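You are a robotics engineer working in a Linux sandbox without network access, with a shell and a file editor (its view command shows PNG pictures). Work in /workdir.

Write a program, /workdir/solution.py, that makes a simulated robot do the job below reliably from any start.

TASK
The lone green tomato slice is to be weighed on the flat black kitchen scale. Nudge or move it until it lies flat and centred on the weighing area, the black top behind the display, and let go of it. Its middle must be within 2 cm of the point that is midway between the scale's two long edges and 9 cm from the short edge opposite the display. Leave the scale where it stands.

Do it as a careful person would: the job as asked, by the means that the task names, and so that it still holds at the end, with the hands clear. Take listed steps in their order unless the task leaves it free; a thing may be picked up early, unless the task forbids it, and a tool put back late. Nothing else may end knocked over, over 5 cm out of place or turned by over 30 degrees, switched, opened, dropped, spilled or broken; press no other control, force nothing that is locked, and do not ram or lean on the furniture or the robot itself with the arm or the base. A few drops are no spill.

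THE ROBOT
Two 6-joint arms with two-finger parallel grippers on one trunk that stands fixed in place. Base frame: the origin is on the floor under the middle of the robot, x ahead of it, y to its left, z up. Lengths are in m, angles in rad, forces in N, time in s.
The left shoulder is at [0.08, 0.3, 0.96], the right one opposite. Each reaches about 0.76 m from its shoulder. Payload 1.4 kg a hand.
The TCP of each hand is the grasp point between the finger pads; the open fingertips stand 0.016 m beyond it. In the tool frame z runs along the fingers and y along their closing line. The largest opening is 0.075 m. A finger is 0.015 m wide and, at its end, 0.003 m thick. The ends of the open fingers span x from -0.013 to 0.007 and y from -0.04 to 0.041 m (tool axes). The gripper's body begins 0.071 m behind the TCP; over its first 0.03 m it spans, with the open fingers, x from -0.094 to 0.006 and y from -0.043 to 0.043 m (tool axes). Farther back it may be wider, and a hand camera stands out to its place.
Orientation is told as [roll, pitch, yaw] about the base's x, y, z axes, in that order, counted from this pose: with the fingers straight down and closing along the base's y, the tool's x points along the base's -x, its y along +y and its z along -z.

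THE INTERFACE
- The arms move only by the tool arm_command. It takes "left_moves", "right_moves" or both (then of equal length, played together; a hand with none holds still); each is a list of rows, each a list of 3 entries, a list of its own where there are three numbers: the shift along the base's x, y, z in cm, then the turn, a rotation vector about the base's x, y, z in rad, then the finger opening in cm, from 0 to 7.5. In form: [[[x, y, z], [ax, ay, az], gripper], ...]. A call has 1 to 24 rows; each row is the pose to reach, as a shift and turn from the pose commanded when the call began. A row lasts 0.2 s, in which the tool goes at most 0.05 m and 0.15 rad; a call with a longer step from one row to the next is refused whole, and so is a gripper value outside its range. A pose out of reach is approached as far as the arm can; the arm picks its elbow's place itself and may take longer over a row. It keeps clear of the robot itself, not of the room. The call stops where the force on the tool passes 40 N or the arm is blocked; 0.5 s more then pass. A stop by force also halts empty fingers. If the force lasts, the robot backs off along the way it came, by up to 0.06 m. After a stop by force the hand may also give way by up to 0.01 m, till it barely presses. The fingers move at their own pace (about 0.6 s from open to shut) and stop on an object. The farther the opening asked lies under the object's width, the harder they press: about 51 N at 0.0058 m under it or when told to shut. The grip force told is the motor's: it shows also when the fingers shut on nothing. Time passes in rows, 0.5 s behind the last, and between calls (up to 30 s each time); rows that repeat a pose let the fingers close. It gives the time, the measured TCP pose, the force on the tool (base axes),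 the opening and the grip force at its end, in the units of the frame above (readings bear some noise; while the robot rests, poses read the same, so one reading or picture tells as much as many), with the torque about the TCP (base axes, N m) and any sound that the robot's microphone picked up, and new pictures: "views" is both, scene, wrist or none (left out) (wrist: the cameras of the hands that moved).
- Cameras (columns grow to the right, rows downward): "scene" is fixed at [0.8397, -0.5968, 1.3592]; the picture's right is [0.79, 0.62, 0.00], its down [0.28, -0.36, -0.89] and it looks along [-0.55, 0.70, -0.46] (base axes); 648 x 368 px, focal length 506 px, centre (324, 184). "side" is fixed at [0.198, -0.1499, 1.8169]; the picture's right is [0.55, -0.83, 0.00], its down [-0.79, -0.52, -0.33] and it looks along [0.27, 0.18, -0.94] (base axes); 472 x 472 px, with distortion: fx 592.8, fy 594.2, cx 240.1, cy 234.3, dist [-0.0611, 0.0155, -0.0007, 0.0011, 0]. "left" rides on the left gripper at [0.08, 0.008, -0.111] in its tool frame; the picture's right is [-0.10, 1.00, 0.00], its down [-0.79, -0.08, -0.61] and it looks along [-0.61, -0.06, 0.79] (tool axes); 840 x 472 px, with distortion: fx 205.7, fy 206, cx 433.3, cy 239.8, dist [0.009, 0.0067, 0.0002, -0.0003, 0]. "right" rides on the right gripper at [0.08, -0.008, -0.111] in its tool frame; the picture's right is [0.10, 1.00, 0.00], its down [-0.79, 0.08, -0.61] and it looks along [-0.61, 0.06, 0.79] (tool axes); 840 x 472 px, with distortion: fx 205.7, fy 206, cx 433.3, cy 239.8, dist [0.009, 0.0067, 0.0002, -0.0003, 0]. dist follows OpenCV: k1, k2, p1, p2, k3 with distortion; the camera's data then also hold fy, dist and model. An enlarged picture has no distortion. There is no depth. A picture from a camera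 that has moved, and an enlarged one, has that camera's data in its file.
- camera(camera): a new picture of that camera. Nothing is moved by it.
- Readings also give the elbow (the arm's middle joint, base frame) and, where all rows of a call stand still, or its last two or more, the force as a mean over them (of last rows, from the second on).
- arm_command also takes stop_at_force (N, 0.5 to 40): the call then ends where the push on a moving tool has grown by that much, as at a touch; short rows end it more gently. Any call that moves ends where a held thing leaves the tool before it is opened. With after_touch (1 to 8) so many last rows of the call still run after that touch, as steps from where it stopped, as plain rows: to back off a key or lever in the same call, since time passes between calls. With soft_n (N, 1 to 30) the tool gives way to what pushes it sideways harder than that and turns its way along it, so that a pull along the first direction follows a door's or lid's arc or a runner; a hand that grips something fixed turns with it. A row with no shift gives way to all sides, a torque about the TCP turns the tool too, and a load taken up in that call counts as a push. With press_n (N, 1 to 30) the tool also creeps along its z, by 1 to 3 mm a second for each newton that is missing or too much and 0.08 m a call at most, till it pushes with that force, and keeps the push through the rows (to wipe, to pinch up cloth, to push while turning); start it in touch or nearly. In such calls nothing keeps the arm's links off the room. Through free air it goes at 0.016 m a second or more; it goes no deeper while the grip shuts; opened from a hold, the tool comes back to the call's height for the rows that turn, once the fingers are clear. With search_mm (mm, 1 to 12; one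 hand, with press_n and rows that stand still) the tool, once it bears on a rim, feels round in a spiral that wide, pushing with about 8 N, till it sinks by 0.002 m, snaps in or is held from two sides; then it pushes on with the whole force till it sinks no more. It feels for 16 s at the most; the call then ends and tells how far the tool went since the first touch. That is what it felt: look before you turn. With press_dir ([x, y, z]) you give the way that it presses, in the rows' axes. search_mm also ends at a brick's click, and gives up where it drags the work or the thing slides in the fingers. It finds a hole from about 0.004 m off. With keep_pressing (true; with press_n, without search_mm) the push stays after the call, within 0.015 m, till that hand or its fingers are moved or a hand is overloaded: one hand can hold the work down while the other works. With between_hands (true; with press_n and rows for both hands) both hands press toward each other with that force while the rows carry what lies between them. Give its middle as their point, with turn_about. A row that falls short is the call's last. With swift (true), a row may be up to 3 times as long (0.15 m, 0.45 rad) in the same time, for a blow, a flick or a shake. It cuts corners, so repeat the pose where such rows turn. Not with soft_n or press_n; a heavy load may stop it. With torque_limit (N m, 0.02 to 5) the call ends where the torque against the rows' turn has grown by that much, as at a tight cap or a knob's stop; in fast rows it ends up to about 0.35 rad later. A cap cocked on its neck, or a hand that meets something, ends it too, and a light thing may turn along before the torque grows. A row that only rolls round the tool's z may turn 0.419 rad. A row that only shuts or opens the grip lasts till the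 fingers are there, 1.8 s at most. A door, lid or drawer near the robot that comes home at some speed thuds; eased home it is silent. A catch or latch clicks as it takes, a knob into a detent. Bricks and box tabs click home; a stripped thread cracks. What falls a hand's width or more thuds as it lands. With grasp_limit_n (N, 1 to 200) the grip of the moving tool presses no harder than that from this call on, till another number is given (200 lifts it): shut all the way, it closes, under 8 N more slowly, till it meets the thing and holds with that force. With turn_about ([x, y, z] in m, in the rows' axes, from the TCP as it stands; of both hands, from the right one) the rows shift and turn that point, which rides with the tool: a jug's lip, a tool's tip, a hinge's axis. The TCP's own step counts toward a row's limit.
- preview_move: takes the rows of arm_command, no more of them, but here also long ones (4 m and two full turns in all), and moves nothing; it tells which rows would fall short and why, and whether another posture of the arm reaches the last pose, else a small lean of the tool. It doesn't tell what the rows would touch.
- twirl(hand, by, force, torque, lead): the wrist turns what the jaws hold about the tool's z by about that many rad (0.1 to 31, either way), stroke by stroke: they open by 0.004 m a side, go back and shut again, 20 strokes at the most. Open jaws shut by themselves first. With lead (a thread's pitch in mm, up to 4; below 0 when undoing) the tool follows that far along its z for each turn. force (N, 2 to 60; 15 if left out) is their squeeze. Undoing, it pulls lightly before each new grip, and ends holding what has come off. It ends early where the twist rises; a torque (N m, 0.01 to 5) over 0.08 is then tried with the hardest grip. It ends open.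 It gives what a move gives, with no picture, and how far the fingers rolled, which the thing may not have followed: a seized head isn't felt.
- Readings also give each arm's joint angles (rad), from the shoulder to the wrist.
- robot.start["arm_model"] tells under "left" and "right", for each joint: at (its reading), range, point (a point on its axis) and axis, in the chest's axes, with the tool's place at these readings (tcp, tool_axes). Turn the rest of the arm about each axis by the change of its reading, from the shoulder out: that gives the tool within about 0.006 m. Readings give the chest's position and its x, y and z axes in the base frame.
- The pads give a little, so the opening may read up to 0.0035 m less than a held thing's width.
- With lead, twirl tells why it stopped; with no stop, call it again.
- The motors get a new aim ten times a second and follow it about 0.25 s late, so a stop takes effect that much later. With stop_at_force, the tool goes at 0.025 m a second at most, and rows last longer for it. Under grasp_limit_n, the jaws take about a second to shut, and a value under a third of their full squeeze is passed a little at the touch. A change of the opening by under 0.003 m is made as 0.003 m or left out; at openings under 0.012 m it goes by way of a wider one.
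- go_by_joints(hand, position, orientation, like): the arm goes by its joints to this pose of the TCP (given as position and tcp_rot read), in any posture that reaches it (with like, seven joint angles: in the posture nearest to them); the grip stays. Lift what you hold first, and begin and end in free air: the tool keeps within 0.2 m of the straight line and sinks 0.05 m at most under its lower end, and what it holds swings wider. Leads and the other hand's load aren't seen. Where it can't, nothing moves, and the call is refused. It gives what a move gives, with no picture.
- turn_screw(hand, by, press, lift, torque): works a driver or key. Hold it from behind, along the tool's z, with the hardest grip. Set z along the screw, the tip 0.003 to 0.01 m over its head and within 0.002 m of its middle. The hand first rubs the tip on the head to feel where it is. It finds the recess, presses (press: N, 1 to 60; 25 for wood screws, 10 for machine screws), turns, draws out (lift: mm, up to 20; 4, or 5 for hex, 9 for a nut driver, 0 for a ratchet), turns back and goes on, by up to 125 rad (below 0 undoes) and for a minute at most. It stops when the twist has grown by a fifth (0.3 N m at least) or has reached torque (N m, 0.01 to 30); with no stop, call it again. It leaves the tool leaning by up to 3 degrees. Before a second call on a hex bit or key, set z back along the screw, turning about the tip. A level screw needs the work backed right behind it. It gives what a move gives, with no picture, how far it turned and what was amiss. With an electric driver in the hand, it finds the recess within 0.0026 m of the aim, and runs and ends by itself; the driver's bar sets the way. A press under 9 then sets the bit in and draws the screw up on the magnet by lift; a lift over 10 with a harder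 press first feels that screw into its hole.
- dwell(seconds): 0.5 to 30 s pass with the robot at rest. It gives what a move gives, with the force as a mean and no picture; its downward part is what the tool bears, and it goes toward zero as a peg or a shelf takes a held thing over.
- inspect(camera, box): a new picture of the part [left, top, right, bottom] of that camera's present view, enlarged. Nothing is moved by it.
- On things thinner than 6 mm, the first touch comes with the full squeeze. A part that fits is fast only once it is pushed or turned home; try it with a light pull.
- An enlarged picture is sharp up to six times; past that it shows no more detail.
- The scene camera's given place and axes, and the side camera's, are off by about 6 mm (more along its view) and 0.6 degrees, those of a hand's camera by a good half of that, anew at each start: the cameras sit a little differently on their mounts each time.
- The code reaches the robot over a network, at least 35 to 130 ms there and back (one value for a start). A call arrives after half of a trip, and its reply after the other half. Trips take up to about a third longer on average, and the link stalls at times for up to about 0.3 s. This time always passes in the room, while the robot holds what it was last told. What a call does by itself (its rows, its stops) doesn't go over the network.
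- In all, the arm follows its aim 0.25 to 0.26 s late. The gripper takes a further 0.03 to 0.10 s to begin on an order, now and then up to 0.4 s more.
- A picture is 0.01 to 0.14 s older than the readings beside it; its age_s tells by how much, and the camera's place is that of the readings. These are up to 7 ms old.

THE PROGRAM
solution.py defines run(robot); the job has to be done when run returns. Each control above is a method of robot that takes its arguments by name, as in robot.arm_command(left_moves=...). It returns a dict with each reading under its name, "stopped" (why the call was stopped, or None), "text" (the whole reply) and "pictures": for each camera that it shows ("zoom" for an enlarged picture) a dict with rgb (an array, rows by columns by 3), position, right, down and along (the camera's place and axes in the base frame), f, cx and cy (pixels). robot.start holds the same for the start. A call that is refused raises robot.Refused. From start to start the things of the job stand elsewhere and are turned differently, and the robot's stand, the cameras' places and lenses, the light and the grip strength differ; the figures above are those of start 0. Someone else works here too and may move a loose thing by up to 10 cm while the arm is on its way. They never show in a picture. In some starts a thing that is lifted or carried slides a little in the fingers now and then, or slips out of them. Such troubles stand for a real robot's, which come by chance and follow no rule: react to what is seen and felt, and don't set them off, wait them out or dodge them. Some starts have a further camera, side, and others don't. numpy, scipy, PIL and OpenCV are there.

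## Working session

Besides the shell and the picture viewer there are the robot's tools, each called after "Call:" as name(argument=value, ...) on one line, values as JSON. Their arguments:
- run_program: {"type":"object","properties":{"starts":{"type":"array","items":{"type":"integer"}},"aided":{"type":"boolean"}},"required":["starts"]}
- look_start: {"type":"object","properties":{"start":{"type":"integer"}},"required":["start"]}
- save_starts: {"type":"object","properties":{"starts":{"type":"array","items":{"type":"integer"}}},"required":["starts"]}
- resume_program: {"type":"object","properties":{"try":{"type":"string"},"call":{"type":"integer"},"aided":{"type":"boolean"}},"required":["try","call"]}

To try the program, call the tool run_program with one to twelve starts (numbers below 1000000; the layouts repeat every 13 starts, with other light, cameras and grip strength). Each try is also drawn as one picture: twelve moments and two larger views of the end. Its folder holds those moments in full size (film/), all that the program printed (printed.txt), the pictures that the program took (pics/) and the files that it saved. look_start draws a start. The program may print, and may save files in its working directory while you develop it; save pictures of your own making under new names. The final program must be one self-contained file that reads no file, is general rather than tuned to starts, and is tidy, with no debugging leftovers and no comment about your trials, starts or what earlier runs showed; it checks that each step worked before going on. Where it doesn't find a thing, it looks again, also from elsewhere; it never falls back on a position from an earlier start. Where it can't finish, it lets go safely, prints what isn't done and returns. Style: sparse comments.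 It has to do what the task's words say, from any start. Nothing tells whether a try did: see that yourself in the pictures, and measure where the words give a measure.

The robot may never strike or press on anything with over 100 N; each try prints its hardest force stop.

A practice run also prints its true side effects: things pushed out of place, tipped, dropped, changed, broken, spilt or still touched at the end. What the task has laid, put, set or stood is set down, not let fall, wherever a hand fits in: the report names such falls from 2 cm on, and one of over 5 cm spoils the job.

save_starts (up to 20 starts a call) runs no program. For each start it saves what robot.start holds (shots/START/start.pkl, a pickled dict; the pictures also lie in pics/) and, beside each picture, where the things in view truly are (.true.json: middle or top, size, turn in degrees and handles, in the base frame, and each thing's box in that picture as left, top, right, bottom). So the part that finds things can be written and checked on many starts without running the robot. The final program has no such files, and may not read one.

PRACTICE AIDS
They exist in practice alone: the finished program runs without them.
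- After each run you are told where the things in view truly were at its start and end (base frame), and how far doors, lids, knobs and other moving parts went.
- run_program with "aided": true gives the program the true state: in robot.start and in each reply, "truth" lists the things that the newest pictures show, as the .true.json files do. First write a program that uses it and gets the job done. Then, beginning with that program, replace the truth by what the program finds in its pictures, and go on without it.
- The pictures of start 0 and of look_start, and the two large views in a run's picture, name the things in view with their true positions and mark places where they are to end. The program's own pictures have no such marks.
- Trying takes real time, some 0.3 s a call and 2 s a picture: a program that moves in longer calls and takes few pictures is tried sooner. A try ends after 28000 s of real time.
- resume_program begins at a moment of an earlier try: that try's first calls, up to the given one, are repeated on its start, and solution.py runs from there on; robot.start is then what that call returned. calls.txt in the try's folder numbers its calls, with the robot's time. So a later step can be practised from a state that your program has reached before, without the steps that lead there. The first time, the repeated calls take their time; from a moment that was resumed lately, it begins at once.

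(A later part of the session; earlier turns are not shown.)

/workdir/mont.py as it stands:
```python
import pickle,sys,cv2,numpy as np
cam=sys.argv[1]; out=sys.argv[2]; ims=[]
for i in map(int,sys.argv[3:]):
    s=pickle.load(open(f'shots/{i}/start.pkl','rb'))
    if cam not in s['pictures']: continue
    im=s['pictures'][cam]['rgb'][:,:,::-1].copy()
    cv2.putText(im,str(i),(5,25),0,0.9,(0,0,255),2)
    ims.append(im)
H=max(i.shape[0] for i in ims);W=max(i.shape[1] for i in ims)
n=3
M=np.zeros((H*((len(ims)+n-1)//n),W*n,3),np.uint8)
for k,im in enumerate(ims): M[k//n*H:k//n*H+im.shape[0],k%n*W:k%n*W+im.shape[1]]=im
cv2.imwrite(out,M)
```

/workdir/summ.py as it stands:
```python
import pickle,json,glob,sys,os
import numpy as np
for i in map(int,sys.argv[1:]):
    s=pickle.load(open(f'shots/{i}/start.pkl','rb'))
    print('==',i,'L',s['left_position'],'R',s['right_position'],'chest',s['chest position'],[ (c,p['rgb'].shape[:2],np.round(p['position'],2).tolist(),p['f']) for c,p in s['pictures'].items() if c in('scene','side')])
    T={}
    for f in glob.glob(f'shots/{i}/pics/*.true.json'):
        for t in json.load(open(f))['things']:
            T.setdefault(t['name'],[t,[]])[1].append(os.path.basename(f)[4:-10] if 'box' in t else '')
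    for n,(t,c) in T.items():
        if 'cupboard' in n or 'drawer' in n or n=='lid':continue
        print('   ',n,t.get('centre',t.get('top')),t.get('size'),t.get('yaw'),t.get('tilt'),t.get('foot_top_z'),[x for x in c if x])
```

```bash
cd /workdir; python3 summ.py $(seq 0 99) | grep == | cut -c1-6,80-; python3 -c "
import pickle
s=pickle.load(open('shots/2/start.pkl','rb'));print(s['text'])"
```

```text
== 0 L0.9598] [('scene', (368, 648), [0.84, -0.6, 1.36], 505.5), ('side', (472, 472), [0.2, -0.15, 1.82], 592.8)]
== 1 L002, 0.96] [('scene', (368, 648), [0.82, -0.69, 1.28], 505.5), ('side', (472, 472), [0.25, 0.02, 1.87], 550.6)]
== 2 L0001, 0.96] [('scene', (368, 648), [0.66, 0.76, 1.22], 505.5), ('side', (472, 472), [0.45, 0.06, 1.97], 457.9)]
== 3 L, 0.9602] [('scene', (368, 648), [0.7, -0.74, 1.32], 505.5), ('side', (472, 472), [0.08, -0.01, 1.82], 557.5)]
== 4 L001, 0.9599] [('scene', (368, 648), [1.13, -0.25, 1.33], 505.5), ('side', (472, 472), [0.13, -0.09, 2.2], 592.8)]
== 5 L001, 0.96] [('scene', (368, 648), [0.85, -0.57, 1.37], 505.1), ('side', (472, 472), [0.33, -0.09, 1.84], 592.8)]
== 6 L 0.9598] [('scene', (368, 648), [-0.1, -0.96, 1.41], 505.5), ('side', (472, 472), [0.11, 0.12, 1.78], 587.5)]
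== 7 L002, 0.96] [('scene', (368, 648), [1.17, -0.29, 1.33], 505.5), ('side', (472, 472), [0.26, 0.17, 1.84], 519.3)]
== 8 L001, 0.96] [('scene', (368, 648), [1.02, -0.98, 1.3], 505.5), ('side', (472, 472), [0.3, -0.09, 1.85], 592.8)]
== 9 L.96] [('scene', (368, 648), [1.15, -0.28, 1.31], 505.5), ('side', (472, 472), [0.21, -0.03, 1.85], 559.4)]
== 10 3, 0.96] [('scene', (368, 648), [1.14, -0.19, 1.26], 505.5), ('side', (472, 472), [0.23, 0.04, 1.83], 570.9)]
== 11 1] [('scene', (368, 648), [0.9, -0.54, 1.35], 505.5), ('side', (472, 472), [0.17, 0.02, 1.81], 548.8)]
== 12 1, 0.9599] [('scene', (368, 648), [1.07, -0.29, 1.34], 505.5), ('side', (472, 472), [0.25, 0.01, 1.83], 546.1)]
== 13 , 0.9599] [('scene', (368, 648), [0.83, -0.61, 1.35], 505.5), ('side', (472, 472), [0.24, -0.11, 1.83], 592.8)]
== 14 .0001, 0.96] [('scene', (368, 648), [0.85, -0.66, 1.32], 505.5), ('side', (472, 472), [0.12, -0.04, 1.84], 568.5)]
== 15 0004, 0.9599] [('scene', (368, 648), [0.65, 0.72, 1.35], 459.8), ('side', (472, 472), [0.58, -0.08, 1.97], 401.5)]
== 16 0002, 0.96] [('scene', (368, 648), [-0.22, 0.93, 1.34], 505.5), ('side', (472, 472), [0.12, 0.09, 1.83], 556.8)]
== 17 01, 0.96] [('scene', (368, 648), [0.6, -0.78, 1.31], 505.5), ('side', (472, 472), [0.21, -0.11, 1.86], 592.8)]
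== 18 0001, 0.96] [('scene', (368, 648), [1.05, -0.32, 1.37], 505.5), ('side', (472, 472), [0.25, 0.11, 1.83], 592.8)]
== 19 001, 0.9599] [('scene', (368, 648), [1.0, -0.42, 1.35], 505.5), ('side', (472, 472), [0.26, 0.01, 1.83], 552.8)]
== 20 , 0.9598] [('scene', (368, 648), [0.94, -0.65, 1.26], 505.5), ('side', (472, 472), [0.54, 0.05, 1.87], 592.8)]
== 21 001, 0.9599] [('scene', (368, 648), [0.64, -0.76, 1.29], 505.5), ('side', (472, 472), [0.07, -0.13, 2.15], 592.8)]
== 22 0002, 0.96] [('scene', (368, 648), [1.15, -0.32, 1.27], 505.5), ('side', (472, 472), [0.32, -0.04, 1.87], 592.8)]
== 23 01, 0.9601] [('scene', (368, 648), [0.04, -1.05, 1.34], 505.5), ('side', (472, 472), [0.24, 0.12, 1.83], 592.8)]
== 24 0003, 0.96] [('scene', (368, 648), [1.14, -0.25, 1.18], 505.5), ('side', (472, 472), [0.15, 0.09, 1.8], 571.9)]
== 25 0001, 0.96] [('scene', (368, 648), [0.59, -0.69, 1.37], 505.5), ('side', (472, 472), [0.24, 0.09, 1.82], 592.8)]
== 26 0.9601] [('scene', (368, 648), [0.87, -0.58, 1.35], 505.5), ('side', (472, 472), [0.2, 0.04, 1.83], 559.1)]
== 27 , 0.96] [('scene', (368, 648), [0.93, -0.56, 1.38], 505.5), ('side', (472, 472), [0.17, 0.14, 1.84], 592.8)]
== 28 .0005, 0.9599] [('scene', (368, 648), [0.5, -0.96, 1.43], 505.5), ('side', (472, 472), [0.54, 0.05, 1.96], 464.1)]
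== 29 0001, 0.9601] [('scene', (368, 648), [-0.04, 0.65, 1.22], 505.5), ('side', (472, 472), [0.16, -0.01, 2.21], 592.8)]
== 30 598] [('scene', (368, 648), [1.04, -0.41, 1.38], 505.5), ('side', (472, 472), [0.26, 0.18, 1.84], 579.1)]
== 31 , 0.96] [('scene', (368, 648), [-0.16, -0.93, 1.44], 505.5), ('side', (472, 472), [0.15, -0.15, 1.8], 592.8)]
== 32  0.9599] [('scene', (368, 648), [1.1, -0.26, 1.28], 505.5), ('side', (472, 472), [0.27, -0.0, 1.83], 553.7)]
== 33 0, 0.9599] [('scene', (368, 648), [0.41, -0.85, 1.18], 505.5), ('side', (472, 472), [0.21, -0.08, 1.85], 592.8)]
== 34 .9602] [('scene', (368, 648), [0.88, -0.6, 1.37], 505.5), ('side', (472, 472), [0.22, -0.14, 1.83], 592.8)]
== 35 1, 0.9599] [('scene', (368, 648), [0.89, -0.66, 1.27], 505.5), ('side', (472, 472), [0.18, -0.01, 1.84], 548.8)]
== 36 0.96] [('scene', (368, 648), [1.15, -0.21, 1.19], 505.5), ('side', (472, 472), [0.17, -0.06, 1.82], 563.5)]
== 37 .9601] [('scene', (368, 648), [1.13, -0.27, 1.22], 505.5), ('side', (472, 472), [0.34, 0.13, 1.83], 537.0)]
== 38 0001, 0.9602] [('scene', (368, 648), [1.11, -0.28, 1.23], 505.5), ('side', (472, 472), [0.68, -0.12, 1.78], 592.8)]
== 39 .0, 0.9601] [('scene', (368, 648), [-0.27, -0.88, 1.37], 505.5), ('side', (472, 472), [0.23, -0.06, 1.84], 573.9)]
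== 40 0001, 0.96] [('scene', (368, 648), [0.5, -0.83, 1.2], 505.5), ('side', (472, 472), [0.21, -0.07, 1.86], 592.8)]
== 41 0, 0.96] [('scene', (368, 648), [0.66, -0.97, 1.33], 505.5), ('side', (472, 472), [0.34, -0.22, 1.98], 592.8)]
== 42  0.9599] [('scene', (368, 648), [0.61, -0.8, 1.23], 505.5), ('side', (472, 472), [0.39, -0.12, 1.88], 592.8)]
== 43 0.9598] [('scene', (368, 648), [1.11, -0.35, 1.28], 505.5), ('side', (472, 472), [0.16, -0.12, 1.84], 592.8)]
== 44 0, 0.9599] [('scene', (368, 648), [0.1, -0.69, 1.31], 450.8), ('side', (472, 472), [0.13, 0.04, 1.8], 553.2)]
== 45 0, 0.96] [('scene', (368, 648), [1.13, -0.25, 1.22], 505.5), ('side', (472, 472), [0.11, 0.03, 1.79], 550.7)]
== 46 001, 0.9598] [('scene', (368, 648), [-0.37, -0.81, 1.45], 505.5), ('side', (472, 472), [0.28, 0.01, 1.87], 592.8)]
== 47 001, 0.9598] [('scene', (368, 648), [1.15, -0.25, 1.3], 505.5), ('side', (472, 472), [0.21, -0.09, 1.83], 592.8)]
== 48 .0001, 0.9598] [('scene', (368, 648), [0.88, -0.68, 1.25], 505.5), ('side', (472, 472), [0.13, 0.12, 1.81], 585.3)]
== 49 0.9599] [('scene', (368, 648), [0.85, -0.58, 1.36], 501.1), ('side', (472, 472), [0.35, -0.17, 1.84], 575.3)]
== 50 0001, 0.9601] [('scene', (368, 648), [1.07, -0.27, 1.38], 505.5), ('side', (472, 472), [0.23, -0.04, 1.83], 561.0)]
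== 51 1, 0.9599] [('scene', (368, 648), [1.1, -0.22, 1.34], 505.5), ('side', (472, 472), [0.27, -0.18, 1.81], 592.8)]
== 52 0001, 0.9601] [('scene', (368, 648), [-0.25, -0.88, 1.39], 505.5), ('side', (472, 472), [0.24, -0.02, 1.84], 558.5)]
== 53 0001, 0.96] [('scene', (368, 648), [0.83, -0.68, 1.32], 505.5), ('side', (472, 472), [0.28, -0.1, 1.87], 592.8)]
== 54 .0, 0.96] [('scene', (368, 648), [-0.12, -0.88, 1.23], 505.5), ('side', (472, 472), [0.63, -0.14, 1.96], 406.4)]
== 55 1, 0.9599] [('scene', (368, 648), [1.15, -0.28, 1.22], 505.5), ('side', (472, 472), [0.18, -0.01, 1.86], 559.9)]
== 56 0001, 0.9601] [('scene', (368, 648), [0.84, -0.65, 1.35], 505.5), ('side', (472, 472), [0.27, 0.18, 1.85], 574.6)]
== 57 0001, 0.96] [('scene', (368, 648), [-0.08, -0.62, 1.18], 505.5), ('side', (472, 472), [0.16, -0.16, 2.17], 592.8)]
== 58  0.9601] [('scene', (368, 648), [0.05, 0.66, 1.31], 505.5), ('side', (472, 472), [0.19, 0.05, 1.81], 564.5)]
== 59 01, 0.9602] [('scene', (368, 648), [1.12, -0.43, 1.27], 505.5), ('side', (472, 472), [0.14, -0.06, 1.83], 570.8)]
== 60 0002, 0.96] [('scene', (368, 648), [0.68, -0.76, 1.23], 505.5), ('side', (472, 472), [0.25, -0.15, 1.83], 592.8)]
== 61 0.9599] [('scene', (368, 648), [1.13, -0.4, 1.2], 505.5), ('side', (472, 472), [0.31, 0.03, 1.86], 579.1)]
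== 62 01, 0.9598] [('scene', (368, 648), [-0.11, -0.97, 1.37], 505.5), ('side', (472, 472), [0.22, 0.22, 1.8], 592.8)]
== 63 .0, 0.96] [('scene', (368, 648), [1.02, -0.43, 1.3], 505.5), ('side', (472, 472), [0.15, 0.03, 1.8], 551.2)]
== 64 .0001, 0.9598] [('scene', (368, 648), [0.78, -0.67, 1.2], 505.5), ('side', (472, 472), [0.27, 0.05, 1.83], 571.9)]
== 65 0, 0.96] [('scene', (368, 648), [0.95, -0.51, 1.32], 505.5), ('side', (472, 472), [0.21, -0.18, 1.81], 592.8)]
== 66 .0, 0.96] [('scene', (368, 648), [-0.14, 0.96, 1.41], 505.5), ('side', (472, 472), [0.13, -0.01, 1.84], 560.2)]
== 67 0, 0.96] [('scene', (368, 648), [0.67, 0.75, 1.21], 505.5), ('side', (472, 472), [0.64, -0.21, 1.95], 434.6)]
== 68 2, 0.9602] [('scene', (368, 648), [0.65, -0.78, 1.28], 505.5), ('side', (472, 472), [0.11, 0.02, 1.83], 549.0)]
== 69 02, 0.96] [('scene', (368, 648), [0.08, 0.69, 1.32], 446.3), ('side', (472, 472), [0.27, -0.12, 1.87], 592.8)]
== 70 .0, 0.9602] [('scene', (368, 648), [0.08, -0.67, 1.33], 451.9), ('side', (472, 472), [0.16, -0.03, 1.81], 555.2)]
== 71 02, 0.9601] [('scene', (368, 648), [1.01, -0.38, 1.37], 505.5), ('side', (472, 472), [0.33, 0.17, 1.82], 592.8)]
== 72 9599] [('scene', (368, 648), [1.17, -0.29, 1.32], 505.5), ('side', (472, 472), [0.13, -0.12, 1.82], 592.8)]
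== 73 002, 0.9601] [('scene', (368, 648), [0.69, -0.74, 1.3], 505.5), ('side', (472, 472), [0.33, 0.05, 1.85], 592.8)]
== 74 1, 0.96] [('scene', (368, 648), [1.14, -0.32, 1.32], 505.5), ('side', (472, 472), [0.27, -0.1, 1.86], 592.8)]
== 75 01, 0.96] [('scene', (368, 648), [-0.03, -1.01, 1.38], 505.5), ('side', (472, 472), [0.29, -0.09, 1.84], 592.8)]
== 76 1, 0.96] [('scene', (368, 648), [-0.23, -0.85, 1.49], 505.5), ('side', (472, 472), [0.31, 0.08, 1.84], 592.8)]
== 77 9601] [('scene', (368, 648), [0.82, -0.65, 1.2], 505.5), ('side', (472, 472), [0.34, -0.07, 1.84], 592.8)]
== 78 , 0.9602] [('scene', (368, 648), [0.13, -0.73, 1.22], 473.2), ('side', (472, 472), [0.26, 0.1, 1.84], 592.8)]
== 79 0001, 0.9601] [('scene', (368, 648), [0.86, -0.65, 1.31], 505.5), ('side', (472, 472), [0.27, 0.01, 1.87], 548.0)]
== 80 0001, 0.9599] [('scene', (368, 648), [-0.36, -0.61, 1.34], 505.5), ('side', (472, 472), [0.63, -0.14, 1.95], 406.6)]
== 81 .9599] [('scene', (368, 648), [1.13, -0.25, 1.34], 505.5), ('side', (472, 472), [0.25, 0.18, 1.84], 592.8)]
== 82  0.96] [('scene', (368, 648), [0.64, -0.8, 1.19], 505.5), ('side', (472, 472), [0.27, 0.05, 1.87], 581.7)]
== 83 001, 0.9601] [('scene', (368, 648), [-0.1, 0.59, 1.2], 505.5), ('side', (472, 472), [0.36, -0.05, 1.85], 592.8)]
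== 84 02, 0.9598] [('scene', (368, 648), [1.07, -0.29, 1.34], 505.5), ('side', (472, 472), [0.32, -0.08, 1.83], 592.8)]
== 85  0.96] [('scene', (368, 648), [1.08, -0.49, 1.29], 505.5), ('side', (472, 472), [0.22, -0.13, 1.85], 592.8)]
== 86 02, 0.96] [('scene', (368, 648), [0.84, -0.7, 1.17], 505.5), ('side', (472, 472), [0.2, -0.11, 1.83], 592.8)]
== 87 1, 0.9601] [('scene', (368, 648), [0.65, -0.78, 1.29], 505.5), ('side', (472, 472), [0.28, 0.07, 1.86], 592.8)]
== 88 , 0.96] [('scene', (368, 648), [1.14, -0.21, 1.23], 505.5), ('side', (472, 472), [0.2, 0.09, 1.82], 592.8)]
== 89 , 0.9598] [('scene', (368, 648), [1.13, -0.24, 1.26], 505.5), ('side', (472, 472), [0.28, -0.09, 1.83], 592.8)]
== 90 001, 0.9601] [('scene', (368, 648), [-0.22, -0.91, 1.33], 505.5), ('side', (472, 472), [0.28, 0.09, 1.83], 592.8)]
== 91  0.9601] [('scene', (368, 648), [1.02, -0.39, 1.37], 505.5), ('side', (472, 472), [0.24, 0.14, 2.18], 592.8)]
== 92 .0, 0.9598] [('scene', (368, 648), [0.91, -0.6, 1.35], 505.5), ('side', (472, 472), [0.28, 0.19, 1.85], 529.9)]
== 93 0001, 0.96] [('scene', (368, 648), [0.58, -0.96, 1.42], 505.5), ('side', (472, 472), [0.3, -0.45, 1.93], 592.8)]
== 94 1, 0.96] [('scene', (368, 648), [0.7, -0.77, 1.24], 505.5), ('side', (472, 472), [0.11, 0.08, 1.83], 553.3)]
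== 95 .96] [('scene', (368, 648), [1.03, -0.47, 1.31], 505.5), ('side', (472, 472), [0.07, -0.07, 2.19], 592.8)]
== 96 .9599] [('scene', (368, 648), [-0.22, -0.92, 1.34], 505.5), ('side', (472, 472), [0.27, 0.07, 1.84], 592.8)]
== 97 , 0.9602] [('scene', (368, 648), [1.15, -0.17, 1.2], 505.5), ('side', (472, 472), [0.25, 0.01, 1.83], 552.2)]
== 98 .96] [('scene', (368, 648), [1.17, -0.28, 1.33], 505.5), ('side', (472, 472), [0.11, -0.07, 1.82], 567.8)]
== 99 001, 0.9601] [('scene', (368, 648), [0.64, -0.77, 1.25], 505.5), ('side', (472, 472), [0.15, -0.17, 2.17], 592.8)]
t: 0.0
left_position: [0.2493, 0.3126, 0.8833]
left_tcp_rot: [0.244, -0.689, -0.373]
left_wrist_force: [-0.2, 0.6, 0.2]
left_moment: [0.01, -0.01, -0.01]
left_opening: 0.075
left_gripper_force: 0.0
left_joint angles: [0.0, -0.911, 0.0, 2.843, 0.483, 1.573, -0.284]
left_elbow: [-0.1282, 0.3, 1.122]
right_position: [0.2239, -0.2944, 0.8863]
right_tcp_rot: [0.012, -0.016, 0.295]
right_wrist_force: [13.8, 2.3, -6.3]
right_moment: [0.4, -0.08, -0.16]
right_opening: 0.0747
right_gripper_force: 0.2
right_joint angles: [0.079, -0.194, 0.0, 2.377, 0.944, 1.555, -0.218]
right_elbow: [0.0281, -0.3022, 1.2191]
chest position: [-0.0003, -0.0001, 0.96]
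chest axes: [[1.0, -0.0011, 0.0], [0.0011, 1.0, 0.0001], [0.0, -0.0001, 1.0]]
```

```bash
cd /workdir; python3 mont.py scene tmp/m1.png 23 28 29 31 33 39 44 46 54 57 58 66 69 78 80; python3 - <<'E'
import cv2,pickle,numpy as np
s=pickle.load(open('shots/2/start.pkl','rb'))
cv2.imwrite('tmp/m2.png',np.hstack([s['pictures'][c]['rgb'][:,:,::-1] for c in('left','right')]))
E
```

```text
(no output)
```

View /workdir/tmp/m1.png

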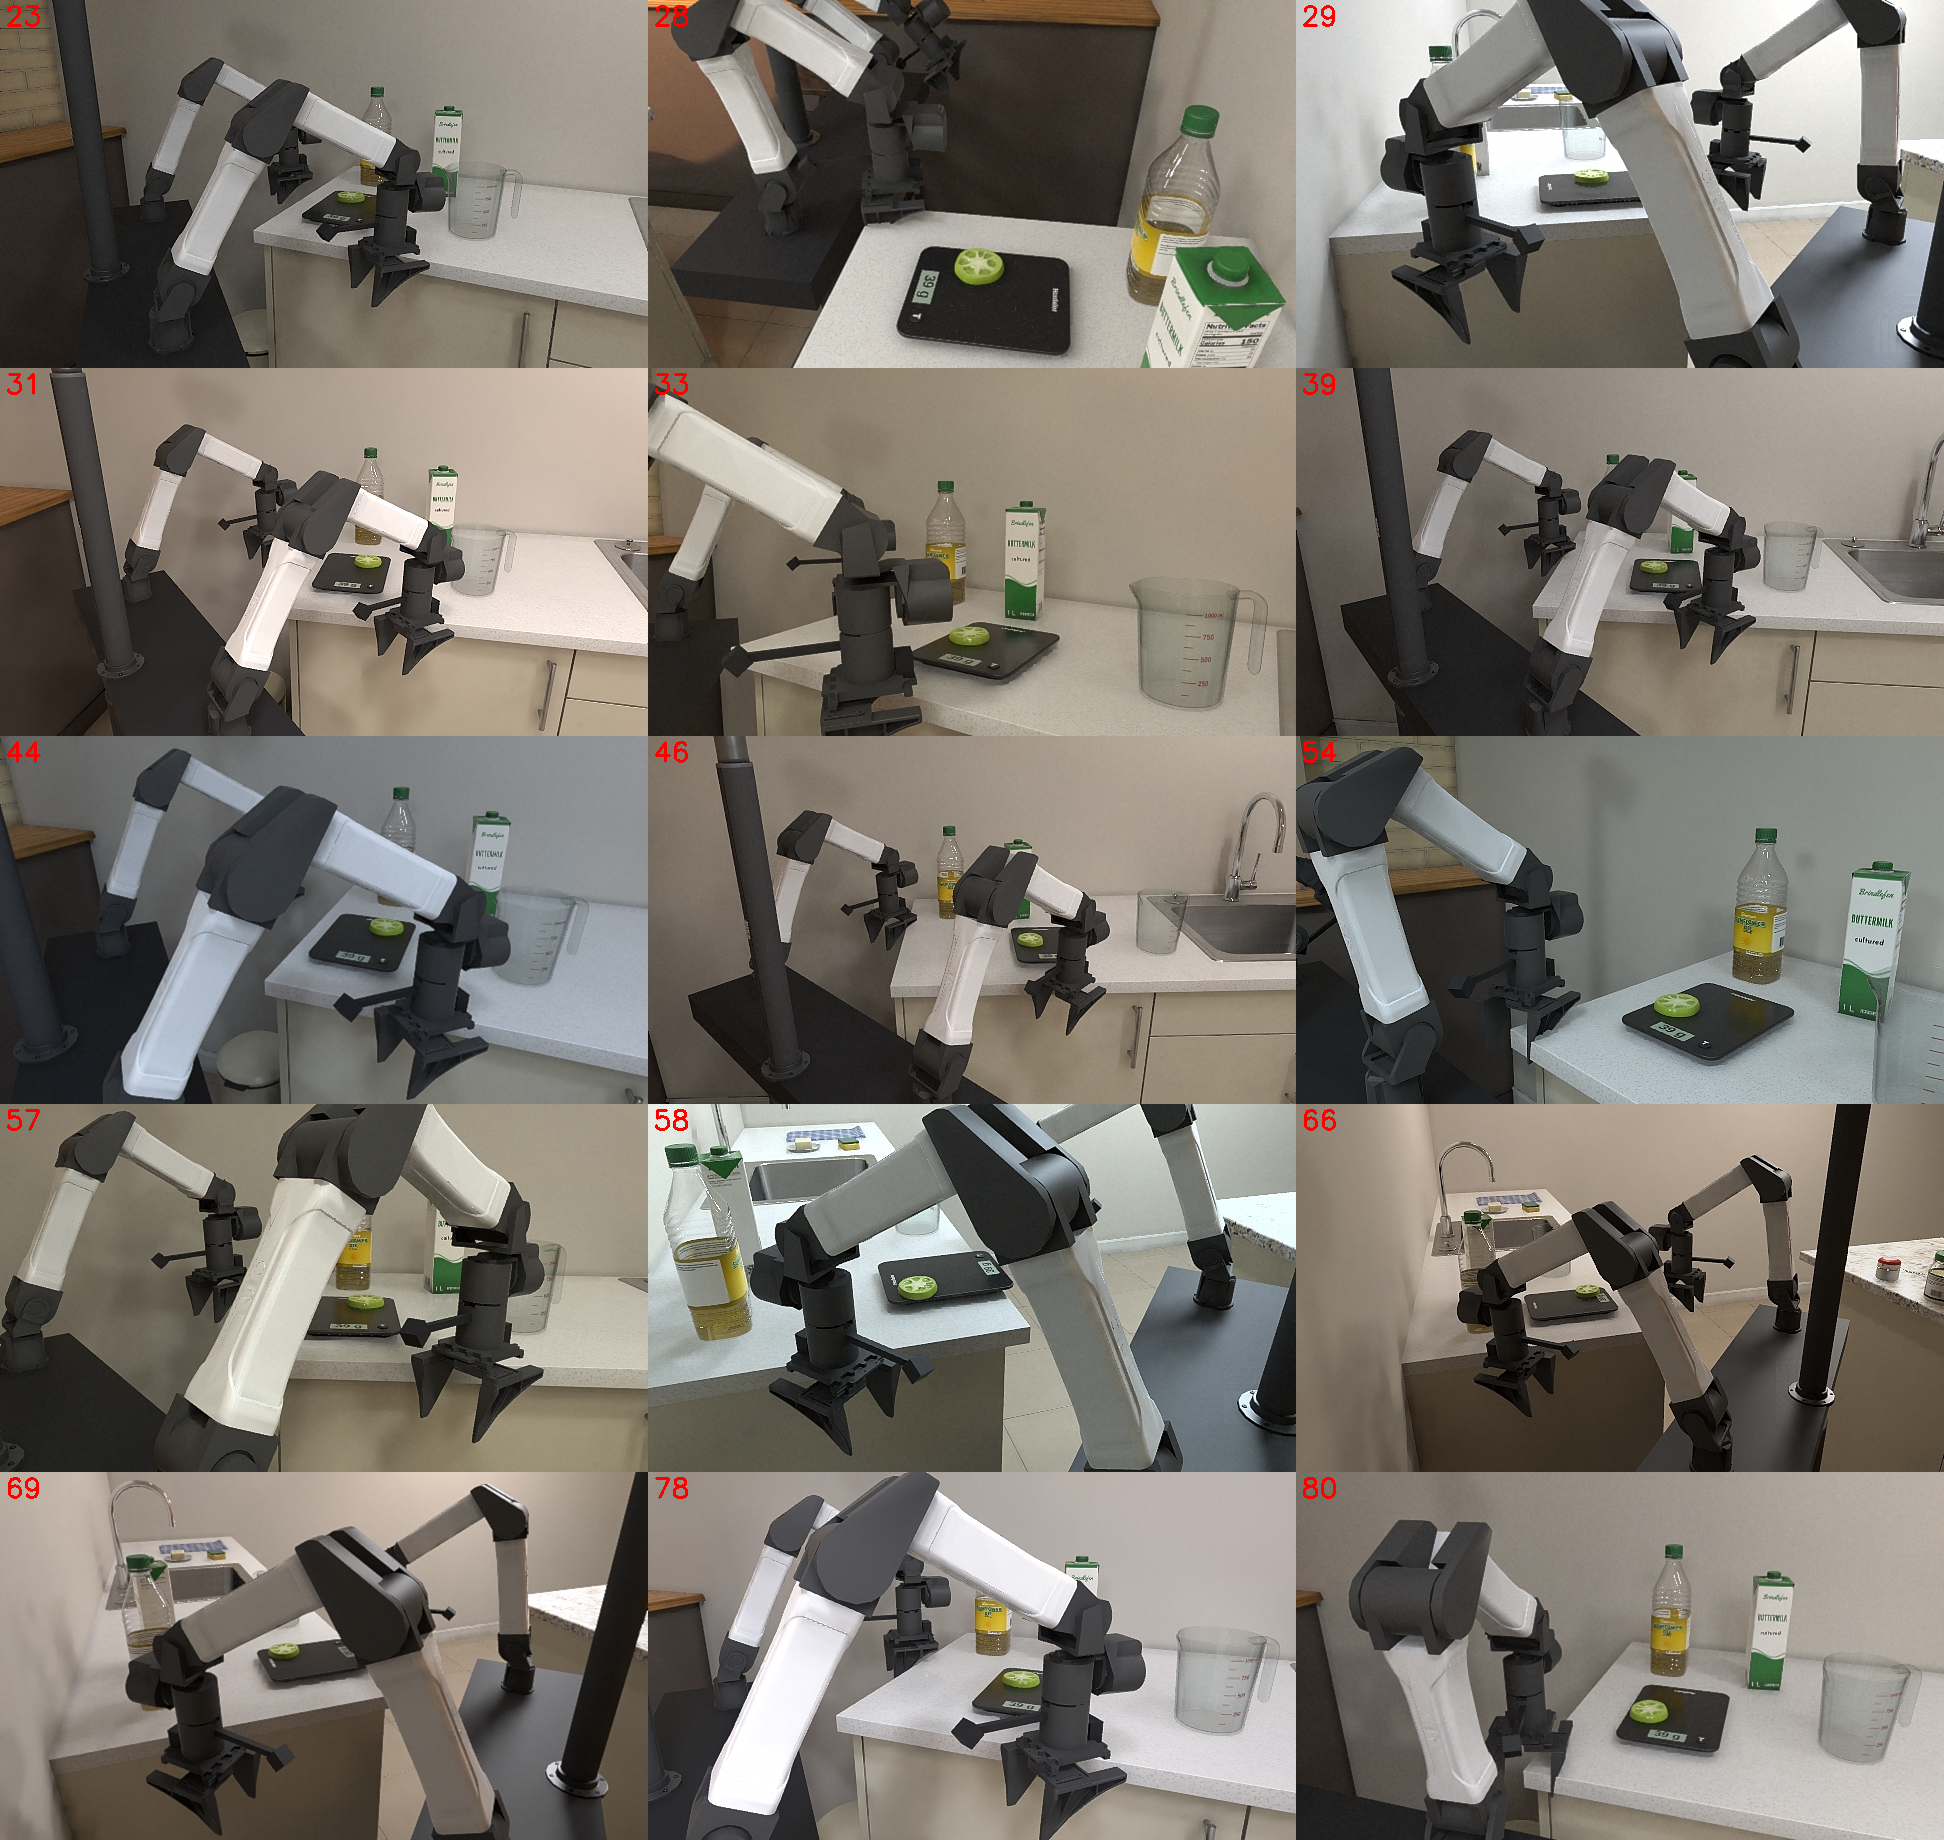

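View /workdir/tmp/m2.png

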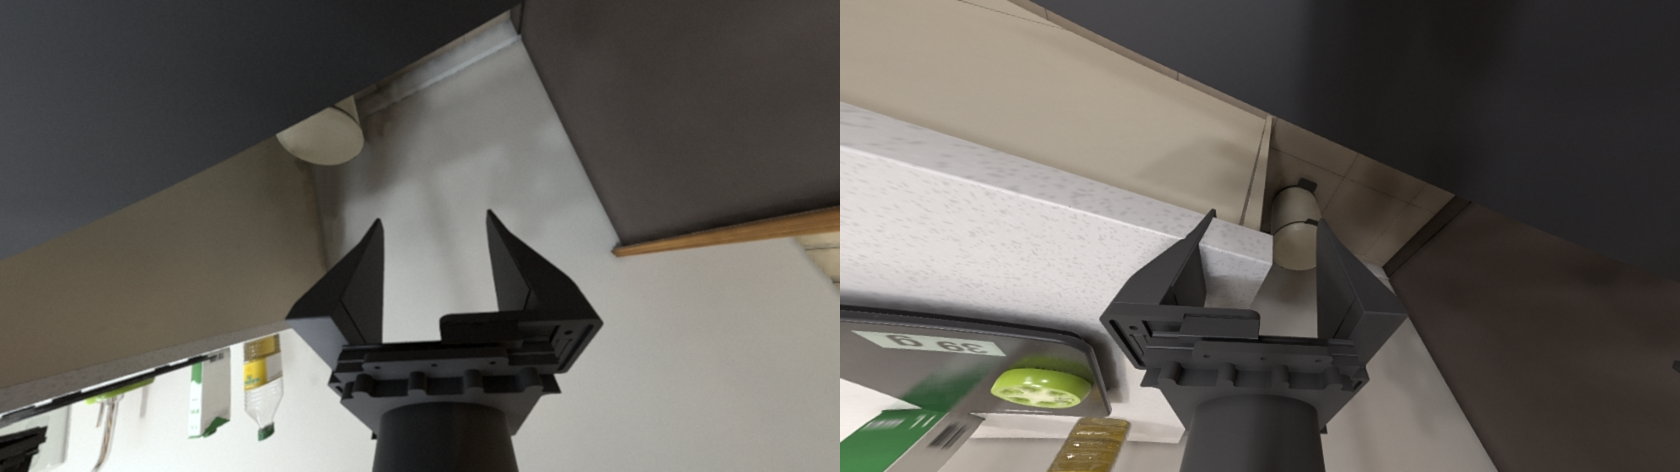

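```bash
cd /workdir; cat > solution.py <<'E'
import numpy as np,pickle,time,os
from scipy.spatial.transform import Rotation as Rot
R0=np.diag([-1.,1,-1])
def orient(yaw,pitch):
    return Rot.from_euler('z',yaw).as_matrix()@Rot.from_euler('y',-pitch).as_matrix()@R0
def pose(r,h): return np.array(r[h+'_position']),Rot.from_euler('xyz',r[h+'_tcp_rot']).as_matrix()@R0
def run(robot):
    log=[robot.start]; h='right'
    T={t['name']:t for t in robot.start['truth']} if isinstance(robot.start['truth'],list) else None
    print(type(robot.start['truth']),os.getcwd())
    if T is None: print(robot.start['truth']); T={t['name']:t for t in robot.start['truth']['things']}
    s=np.array(T['green tomato slice']['centre'])
    print(robot.preview_move(right_moves=[[[0,0,10],[0,0,0],7.5]])['text'])
    st={'r':robot.start}
    def go(p,R,views=None,step=0.025,g=7.5):
        p0,Ra=pose(st['r'],h)
        d=p-p0; w=Rot.from_matrix(R@Ra.T).as_rotvec()
        n=int(max(1,np.ceil(np.linalg.norm(d)/step),np.ceil(np.linalg.norm(w)/0.1)))
        rows=[[(100*d*k/n).tolist(),(w*k/n).tolist(),g] for k in range(1,n+1)]
        kw={'views':views} if views else {}
        r=robot.arm_command(right_moves=rows,**kw); st['r']=r; log.append(r)
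        p1,R1=pose(r,h)
        print('t',r['t'],'cmd',np.round(d*1000,1),np.round(np.degrees(w),1),'err',np.round((p1-p)*1000,1),np.round(np.degrees(Rot.from_matrix(R1@R.T).as_rotvec()),2),'F',r[h+'_wrist_force'],r['stopped'])
        return r
    p,R=pose(robot.start,h)
    r=go(p+[0,0,0.18],R); print(r['text'])
    yaw=np.arctan2(s[1]+0.3,s[0]-0.06); u=np.array([np.cos(yaw),np.sin(yaw),0])
    go(s-0.10*u+[0,0,0.13],orient(yaw,np.radians(30)),'both')
    r=go(s-0.03*u+[0,0,0.13],orient(yaw,np.radians(45)),'both'); print(r['text'])
    for dz in (0.09,0.06,0.04):
        go(s+[0,0,dz],orient(yaw,np.radians(45)))
        go(s+[0,0,dz],orient(yaw,np.radians(45)))
        go(s+[0,0,dz],orient(yaw,np.radians(45)),'both')
    r=robot.inspect(camera='right',box=[330,130,540,300]); log.append(r); print(r['text'])
    r=robot.inspect(camera='scene',box=[330,180,520,320]); log.append(r); print(r['text'])
    v=np.array([-u[1],u[0],0])
    for d in (0.002*v,0.002*v,0.002*v,0.002*v,-0.002*v,-0.002*v,-0.002*v,-0.002*v,0.002*u,0.002*u,0.002*u,0.002*u,-0.002*u,-0.002*u,-0.002*u,-0.002*u)+(np.array([0,0,.002]),)*6+(np.array([0,0,-.002]),)*6:
        p,R=pose(st['r'],h)
        go(p+d,R)
    r=robot.camera(camera='right'); log.append(r); print(r['text'])
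    go(s-0.10*u+[0,0,0.13],orient(yaw,np.radians(45)),'both')
    go(s-0.10*u+[0,0,0.13],orient(yaw,np.radians(45)),'both',g=0)
    pickle.dump(log,open('log.pkl','wb'))
E
```

```text
(no output)
```

Call:
run_program(starts=[0], aided=true)

```text
start 0: the program ran to its end; ended at 41 s after 46 calls; force stops 0; side effects: none; picture: runs/006_start0/film.png
truly, at the start (base frame, m): green tomato slice middle [0.566, -0.001, 0.933], turned 173.0 degrees; kitchen scale pan top [0.579, -0.03, 0.928], turned -45.0 degrees; kitchen scale tare button middle [0.544, -0.143, 0.929], slid to -0.0 (shut 0.0, open 0.002); sunflower oil bottle middle [0.636, 0.255, 1.046], turned -45.0 degrees; kitchen scale middle [0.566, -0.043, 0.919], turned -45.0 degrees; lid middle [0.636, 0.255, 1.177], turned -45.0 degrees; measuring jug middle [0.779, -0.256, 0.982], turned -15.0 degrees; cupboard door middle [0.489, -0.165, 0.515], turned to 0.0 degrees (shut 0.0, open 94.0); buttermilk carton middle [0.771, 0.106, 1.026], turned -35.0 degrees
truly, at the end (base frame, m): green tomato slice middle [0.566, -0.001, 0.933], turned 173.0 degrees; kitchen scale pan top [0.579, -0.03, 0.928], turned -45.0 degrees; kitchen scale middle [0.566, -0.043, 0.919], turned -45.0 degrees; kitchen scale tare button middle [0.544, -0.143, 0.929], slid to -0.0 (shut 0.0, open 0.002); sunflower oil bottle middle [0.636, 0.255, 1.046], turned -45.0 degrees; buttermilk carton middle [0.771, 0.106, 1.026], turned -35.0 degrees; lid middle [0.771, 0.106, 1.141], turned -35.0 degrees; measuring jug middle [0.779, -0.256, 0.982], turned -15.0 degrees; lid middle [0.636, 0.255, 1.177], turned -45.0 degrees
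truly, parts that move: kitchen scale tare button slides from 0 (shut) to 2 (open) mm: -0 at the start, -0 to -0 on the way, -0 at the end; cupboard door turns from 0 (shut) to 94 (open) degrees: 0 at the start, 0 to 0 on the way, 0 at the end
[-0.06  0.1  -0.11] F [0.2, 0.0, -1.4] None
t 19.1 cmd [ 1.  -1.7  0. ] [0. 0. 0.] err [-0.2  1.1  0.9] [ 0.12 -0.2   0.  ] F [7.4, 5.4, 0.7] None
t 19.9 cmd [ 1.  -1.7  0. ] [0. 0. 0.] err [-0.4  0.5 -0.2] [-0.06  0.1  -0.17] F [1.9, 1.6, -0.3] None
t 20.8 cmd [ 1.  -1.7  0. ] [0. 0. 0.] err [-0.5  0.8 -0.3] [0. 0. 0.] F [6.1, 4.8, 1.4] None
t 21.6 cmd [1.7 1.  0. ] [0. 0. 0.] err [-1.7 -1.   0. ] [0. 0. 0.] F [-1.7, -0.7, -2.6] None
t 22.4 cmd [1.7 1.  0. ] [0. 0. 0.] err [0.4 0.3 7.8] [ 0.53 -0.89 -0.  ] F [-3.4, -2.7, -1.8] None
t 23.2 cmd [1.7 1.  0. ] [0. 0. 0.] err [0.2 0.1 4.5] [ 0.23 -0.39  0.  ] F [-10.0, -4.6, -3.1] None
t 24.1 cmd [1.7 1.  0. ] [0. 0. 0.] err [ 0.1 -0.  -0.3] [0. 0. 0.] F [-8.2, -3.4, -3.3] None
t 24.9 cmd [-1.7 -1.   0. ] [0. 0. 0.] err [1.8 0.9 0.3] [0. 0. 0.] F [-3.6, -1.3, -0.4] None
t 25.7 cmd [-1.7 -1.   0. ] [0. 0. 0.] err [ 0.3  0.4 -3.9] [-0.29  0.49  0.  ] F [3.3, 2.9, 2.1] None
t 26.5 cmd [-1.7 -1.   0. ] [0. 0. 0.] err [-0.6 -0.9 -6.7] [-0.41  0.69 -0.11] F [8.7, 5.4, 1.9] None
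t 27.4 cmd [-1.7 -1.   0. ] [0. 0. 0.] err [-0.2 -0.2 -2.5] [-0.2   0.34  0.  ] F [8.0, 3.7, 2.4] None
t 28.2 cmd [0. 0. 2.] [0. 0. 0.] err [-0.1  0.1 -2.1] [0. 0. 0.] F [3.7, 2.3, 0.3] None
t 29.0 cmd [0. 0. 2.] [0. 0. 0.] err [ 0.  -0.4 -2. ] [0. 0. 0.] F [-0.3, 0.4, -2.1] None
t 29.8 cmd [0. 0. 2.] [0. 0. 0.] err [-0.1  0.5  0.4] [0. 0. 0.] F [-0.3, 0.0, -1.9] None
t 30.7 cmd [0. 0. 2.] [0. 0. 0.] err [0.4 0.  1.3] [ 0.12 -0.2  -0.  ] F [-1.0, 0.1, -1.7] None
t 31.5 cmd [0. 0. 2.] [0. 0. 0.] err [-0.2 -0.1  2.3] [ 0.03 -0.05 -0.  ] F [0.7, 0.2, -2.7] None
t 32.4 cmd [0. 0. 2.] [0. 0. 0.] err [0.  0.6 0.7] [ 0.12 -0.2   0.06] F [2.6, 1.9, -2.2] None
t 33.2 cmd [ 0.  0. -2.] [0. 0. 0.] err [ 0.3 -0.1  2. ] [ 0.   -0.   -0.06] F [5.4, 2.5, 0.6] None
t 34.0 cmd [ 0.  0. -2.] [0. 0. 0.] err [ 0.3 -0.7  2.1] [ 0.03 -0.05  0.  ] F [3.9, 2.3, 0.4] None
t 34.8 cmd [ 0.  0. -2.] [0. 0. 0.] err [-0.6  0.  -3.6] [-0.2   0.34  0.  ] F [6.8, 3.5, 2.1] None
t 35.6 cmd [ 0.  0. -2.] [0. 0. 0.] err [0.4 0.4 2.1] [ 0.12 -0.2  -0.  ] F [4.1, 3.0, 1.5] None
t 36.5 cmd [ 0.  0. -2.] [0. 0. 0.] err [-0.1 -0.3 -1.1] [-0.12  0.2   0.  ] F [5.8, 3.6, 1.9] None
t 37.3 cmd [ 0.  0. -2.] [0. 0. 0.] err [ 0.  -0.2 -0.6] [0. 0. 0.] F [6.4, 4.2, 1.8] None
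taken
t 39.2 cmd [-87.5 -52.   86.1] [0.1 0.5 0.2] err [2.8 1.3 5.1] [ 0.59 -1.16 -0.12] F [6.4, 2.9, 2.3] None
t 40.6 cmd [-2.8 -1.3 -5.1] [-0.6  1.2  0.1] err [-2.  -0.7  0.9] [0.13 0.17 0.33] F [2.4, 1.7, 2.4] None
```

```bash
cd /workdir; ls runs/006_start0 runs/006_start0/pics; head -120 runs/006_start0/printed.txt; head -20 runs/006_start0/calls.txt
```

```text
runs/006_start0:
calls.txt
film
film.png
log.pkl
pics
printed.txt
solution.py

runs/006_start0/pics:
000_left.json
000_left.png
000_right.json
000_right.png
000_scene.json
000_scene.png
000_side.json
000_side.png
003_right.json
003_right.png
003_scene.json
003_scene.png
004_right.json
004_right.png
004_scene.json
004_scene.png
007_right.json
007_right.png
007_scene.json
007_scene.png
010_right.json
010_right.png
010_scene.json
010_scene.png
013_right.json
013_right.png
013_scene.json
013_scene.png
014_zoom.json
014_zoom.png
015_zoom.json
015_zoom.png
048_right.json
048_right.png
049_right.json
049_right.png
049_scene.json
049_scene.png
050_right.json
050_right.png
050_scene.json
050_scene.png
<class 'list'> /workdir/runs/006_start0
every row is in reach
t 1.9 cmd [  0.   0. 180.] [0. 0. 0.] err [ -2.1   0.3 -54.6] [-0.   -0.11 -0.11] F [-3.7, -0.3, -2.4] None
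t: 1.9
left_position: [0.3972, 0.3023, 0.8858]
left_tcp_rot: [0.0, -0.002, 0.0]
left_wrist_force: [0.6, 0.3, 0.3]
left_moment: [-0.03, 0.02, -0.02]
left_opening: 0.0749
left_gripper_force: 0.0
left_joint angles: [-0.005, 0.466, 0.0, 1.625, 1.049, 1.571, -0.005]
left_elbow: [0.199, 0.3007, 1.196]
right_position: [0.3955, -0.3032, 1.0101]
right_tcp_rot: [-0.008, -0.005, -0.002]
right_wrist_force: [-3.7, -0.3, -2.4]
right_moment: [-0.03, -0.03, 0.01]
right_opening: 0.0749
right_gripper_force: 0.0
right_joint angles: [-0.005, 0.435, 0.0, 1.171, 1.531, 1.58, -0.003]
right_elbow: [0.1912, -0.3009, 1.199]
right hand out of reach, approached as far as the arm can: row 6 (row 6: joint 4 at its end (1 is at the shoulder); short by 0.009 m and 0.0 rad)
right joints allow a turn about the tool's z of: [2.094, -2.094]
chest position: [0.0002, 0.0, 0.9598]
chest axes: [[1.0, 0.0, 0.0], [0.0, 1.0, 0.0], [0.0, 0.0, 1.0]]
t 5.0 cmd [ 84.4 251.3  52.9] [  8.3 -28.9  30.1] err [ 0.9 -0.3  2.3] [ 0.71 -0.14 -0.24] F [6.7, 3.2, 5.2] None
t 6.2 cmd [59.4 35.9 -2.3] [  6.9 -12.8   0.2] err [ 0.  -0.9 -3.2] [-0.65  0.3  -0.1 ] F [2.0, 0.6, 1.4] None
t: 6.2
left_position: [0.3972, 0.3022, 0.8858]
left_tcp_rot: [0.0, -0.002, 0.0]
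left_wrist_force: [-0.1, -0.2, -0.6]
left_moment: [0.01, 0.03, 0.04]
left_opening: 0.0749
left_gripper_force: 0.1
left_joint angles: [-0.005, 0.466, 0.0, 1.625, 1.049, 1.571, -0.005]
left_elbow: [0.199, 0.3007, 1.196]
right_position: [0.5402, -0.0172, 1.0598]
right_tcp_rot: [-0.01, -0.775, 0.539]
right_wrist_force: [2.0, 0.6, 1.4]
right_moment: [-0.02, 0.05, -0.03]
right_opening: 0.0749
right_gripper_force: 0.1
right_joint angles: [0.536, 0.696, 0.0, 0.709, 0.963, 1.58, -0.003]
right_elbow: [0.2231, -0.2029, 1.1631]
right joints allow a turn about the tool's z of: [2.094, -2.094]
chest position: [0.0002, 0.0, 0.9598]
chest axes: [[1.0, 0.0, 0.0], [0.0, 1.0, 0.0], [0.0, 0.0, 1.0]]
t 7.2 cmd [ 25.8  16.2 -36.8] [ 0.7 -0.3  0.1] err [-2.1 -1.9  1.4] [-0.47  0.08  0.05] F [-12.7, -7.9, -6.3] None
t 8.1 cmd [ 2.1  1.9 -1.4] [ 0.5 -0.1 -0.1] err [1.6 0.5 2.6] [ 0.12 -0.44  0.01] F [-12.1, -7.8, -5.8] None
t 8.9 cmd [-1.6 -0.5 -2.6] [-0.1  0.4 -0. ] err [ 1.9  1.4 -6.6] [-0.24  0.08 -0.03] F [4.0, 2.3, 2.4] None
t 9.7 cmd [ -1.9  -1.4 -23.4] [ 0.2 -0.1  0. ] err [-0.7 -0.8 -7.4] [-0.71  0.87 -0.03] F [12.0, 7.2, 3.9] None
t 10.6 cmd [0.7 0.8 7.4] [ 0.7 -0.9  0. ] err [-0.8  0.6  1.6] [0.36 0.11 0.38] F [4.5, 2.9, 1.7] None
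t 11.4 cmd [ 0.8 -0.6 -1.6] [-0.4 -0.1 -0.4] err [0.  0.4 2.2] [ 0.35 -0.03  0.01] F [-5.0, -2.7, -2.7] None
t 12.2 cmd [  0.   -0.4 -22.2] [-0.3  0.  -0. ] err [-0.3  1.4 -3.8] [0.13 0.1  0.18] F [10.5, 7.0, 2.8] None
t 13.1 cmd [ 0.3 -1.4  3.8] [-0.1 -0.1 -0.2] err [-0.7 -0.3 -0.2] [-0.17  0.13 -0.18] F [-2.1, -1.8, -2.9] None
t 13.9 cmd [0.7 0.3 0.2] [ 0.2 -0.1  0.2] err [1.1 0.6 2.6] [ 0.12 -0.37 -0.06] F [5.1, 4.0, 0.9] None
2.80 times; it has an f, cx and cy of its own
2.63 times; it has an f, cx and cy of its own
t 15.0 cmd [-1.   1.7  0. ] [0. 0. 0.] err [ 0.5 -0.9 -0.2] [-0.07 -0.04  0.03] F [0.3, 0.1, -1.5] None
t 15.8 cmd [-1.   1.7  0. ] [0. 0. 0.] err [ 0.8 -1.4  0.1] [0. 0. 0.] F [0.1, -1.4, -0.7] None
t 16.6 cmd [-1.   1.7  0. ] [0. 0. 0.] err [ 0.5 -0.5  0.4] [-0.1  -0.06  0.05] F [0.8, 0.9, -1.6] None
t 17.5 cmd [-1.   1.7  0. ] [0. 0. 0.] err [-0.4  0.5  0. ] [-0.01 -0.14  0.15] F [5.7, 2.4, 1.2] None
t 18.3 cmd [ 1.  -1.7  0. ] [0. 0. 0.] err [-0.6  1.  -0.1] [-0.06  0.1  -0.11] F [0.2, 0.0, -1.4] None
t 19.1 cmd [ 1.  -1.7  0. ] [0. 0. 0.] err [-0.2  1.1  0.9] [ 0.12 -0.2   0.  ] F [7.4, 5.4, 0.7] None
t 19.9 cmd [ 1.  -1.7  0. ] [0. 0. 0.] err [-0.4  0.5 -0.2] [-0.06  0.1  -0.17] F [1.9, 1.6, -0.3] None
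t 20.8 cmd [ 1.  -1.7  0. ] [0. 0. 0.] err [-0.5  0.8 -0.3] [0. 0. 0.] F [6.1, 4.8, 1.4] None
t 21.6 cmd [1.7 1.  0. ] [0. 0. 0.] err [-1.7 -1.   0. ] [0. 0. 0.] F [-1.7, -0.7, -2.6] None
t 22.4 cmd [1.7 1.  0. ] [0. 0. 0.] err [0.4 0.3 7.8] [ 0.53 -0.89 -0.  ] F [-3.4, -2.7, -1.8] None
t 23.2 cmd [1.7 1.  0. ] [0. 0. 0.] err [0.2 0.1 4.5] [ 0.23 -0.39  0.  ] F [-10.0, -4.6, -3.1] None
t 24.1 cmd [1.7 1.  0. ] [0. 0. 0.] err [ 0.1 -0.  -0.3] [0. 0. 0.] F [-8.2, -3.4, -3.3] None
t 24.9 cmd [-1.7 -1.   0. ] [0. 0. 0.] err [1.8 0.9 0.3] [0. 0. 0.] F [-3.6, -1.3, -0.4] None
t 25.7 cmd [-1.7 -1.   0. ] [0. 0. 0.] err [ 0.3  0.4 -3.9] [-0.29  0.49  0.  ] F [3.3, 2.9, 2.1] None
t 26.5 cmd [-1.7 -1.   0. ] [0. 0. 0.] err [-0.6 -0.9 -6.7] [-0.41  0.69 -0.11] F [8.7, 5.4, 1.9] None
t 27.4 cmd [-1.7 -1.   0. ] [0. 0. 0.] err [-0.2 -0.2 -2.5] [-0.2   0.34  0.  ] F [8.0, 3.7, 2.4] None
t 28.2 cmd [0. 0. 2.] [0. 0. 0.] err [-0.1  0.1 -2.1] [0. 0. 0.] F [3.7, 2.3, 0.3] None
t 29.0 cmd [0. 0. 2.] [0. 0. 0.] err [ 0.  -0.4 -2. ] [0. 0. 0.] F [-0.3, 0.4, -2.1] None
t 29.8 cmd [0. 0. 2.] [0. 0. 0.] err [-0.1  0.5  0.4] [0. 0. 0.] F [-0.3, 0.0, -1.9] None
t 30.7 cmd [0. 0. 2.] [0. 0. 0.] err [0.4 0.  1.3] [ 0.12 -0.2  -0.  ] F [-1.0, 0.1, -1.7] None
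t 31.5 cmd [0. 0. 2.] [0. 0. 0.] err [-0.2 -0.1  2.3] [ 0.03 -0.05 -0.  ] F [0.7, 0.2, -2.7] None
t 32.4 cmd [0. 0. 2.] [0. 0. 0.] err [0.  0.6 0.7] [ 0.12 -0.2   0.06] F [2.6, 1.9, -2.2] None
t 33.2 cmd [ 0.  0. -2.] [0. 0. 0.] err [ 0.3 -0.1  2. ] [ 0.   -0.   -0.06] F [5.4, 2.5, 0.6] None
t 34.0 cmd [ 0.  0. -2.] [0. 0. 0.] err [ 0.3 -0.7  2.1] [ 0.03 -0.05  0.  ] F [3.9, 2.3, 0.4] None
t 34.8 cmd [ 0.  0. -2.] [0. 0. 0.] err [-0.6  0.  -3.6] [-0.2   0.34  0.  ] F [6.8, 3.5, 2.1] None
t 35.6 cmd [ 0.  0. -2.] [0. 0. 0.] err [0.4 0.4 2.1] [ 0.12 -0.2  -0.  ] F [4.1, 3.0, 1.5] None
t 36.5 cmd [ 0.  0. -2.] [0. 0. 0.] err [-0.1 -0.3 -1.1] [-0.12  0.2   0.  ] F [5.8, 3.6, 1.9] None
t 37.3 cmd [ 0.  0. -2.] [0. 0. 0.] err [ 0.  -0.2 -0.6] [0. 0. 0.] F [6.4, 4.2, 1.8] None
taken
t 39.2 cmd [-87.5 -52.   86.1] [0.1 0.5 0.2] err [2.8 1.3 5.1] [ 0.59 -1.16 -0.12] F [6.4, 2.9, 2.3] None
t 40.6 cmd [-2.8 -1.3 -5.1] [-0.6  1.2  0.1] err [-2.  -0.7  0.9] [0.13 0.17 0.33] F [2.4, 1.7, 2.4] None
1 0.1 s preview_move
2 1.9 s arm_command
3 5.0 s arm_command
4 6.2 s arm_command
5 7.2 s arm_command
6 8.1 s arm_command
7 8.9 s arm_command
8 9.7 s arm_command
9 10.6 s arm_command
10 11.4 s arm_command
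11 12.2 s arm_command
12 13.1 s arm_command
13 13.9 s arm_command
14 14.0 s inspect
15 14.2 s inspect
16 15.0 s arm_command
17 15.8 s arm_command
18 16.6 s arm_command
19 17.5 s arm_command
20 18.3 s arm_command
```

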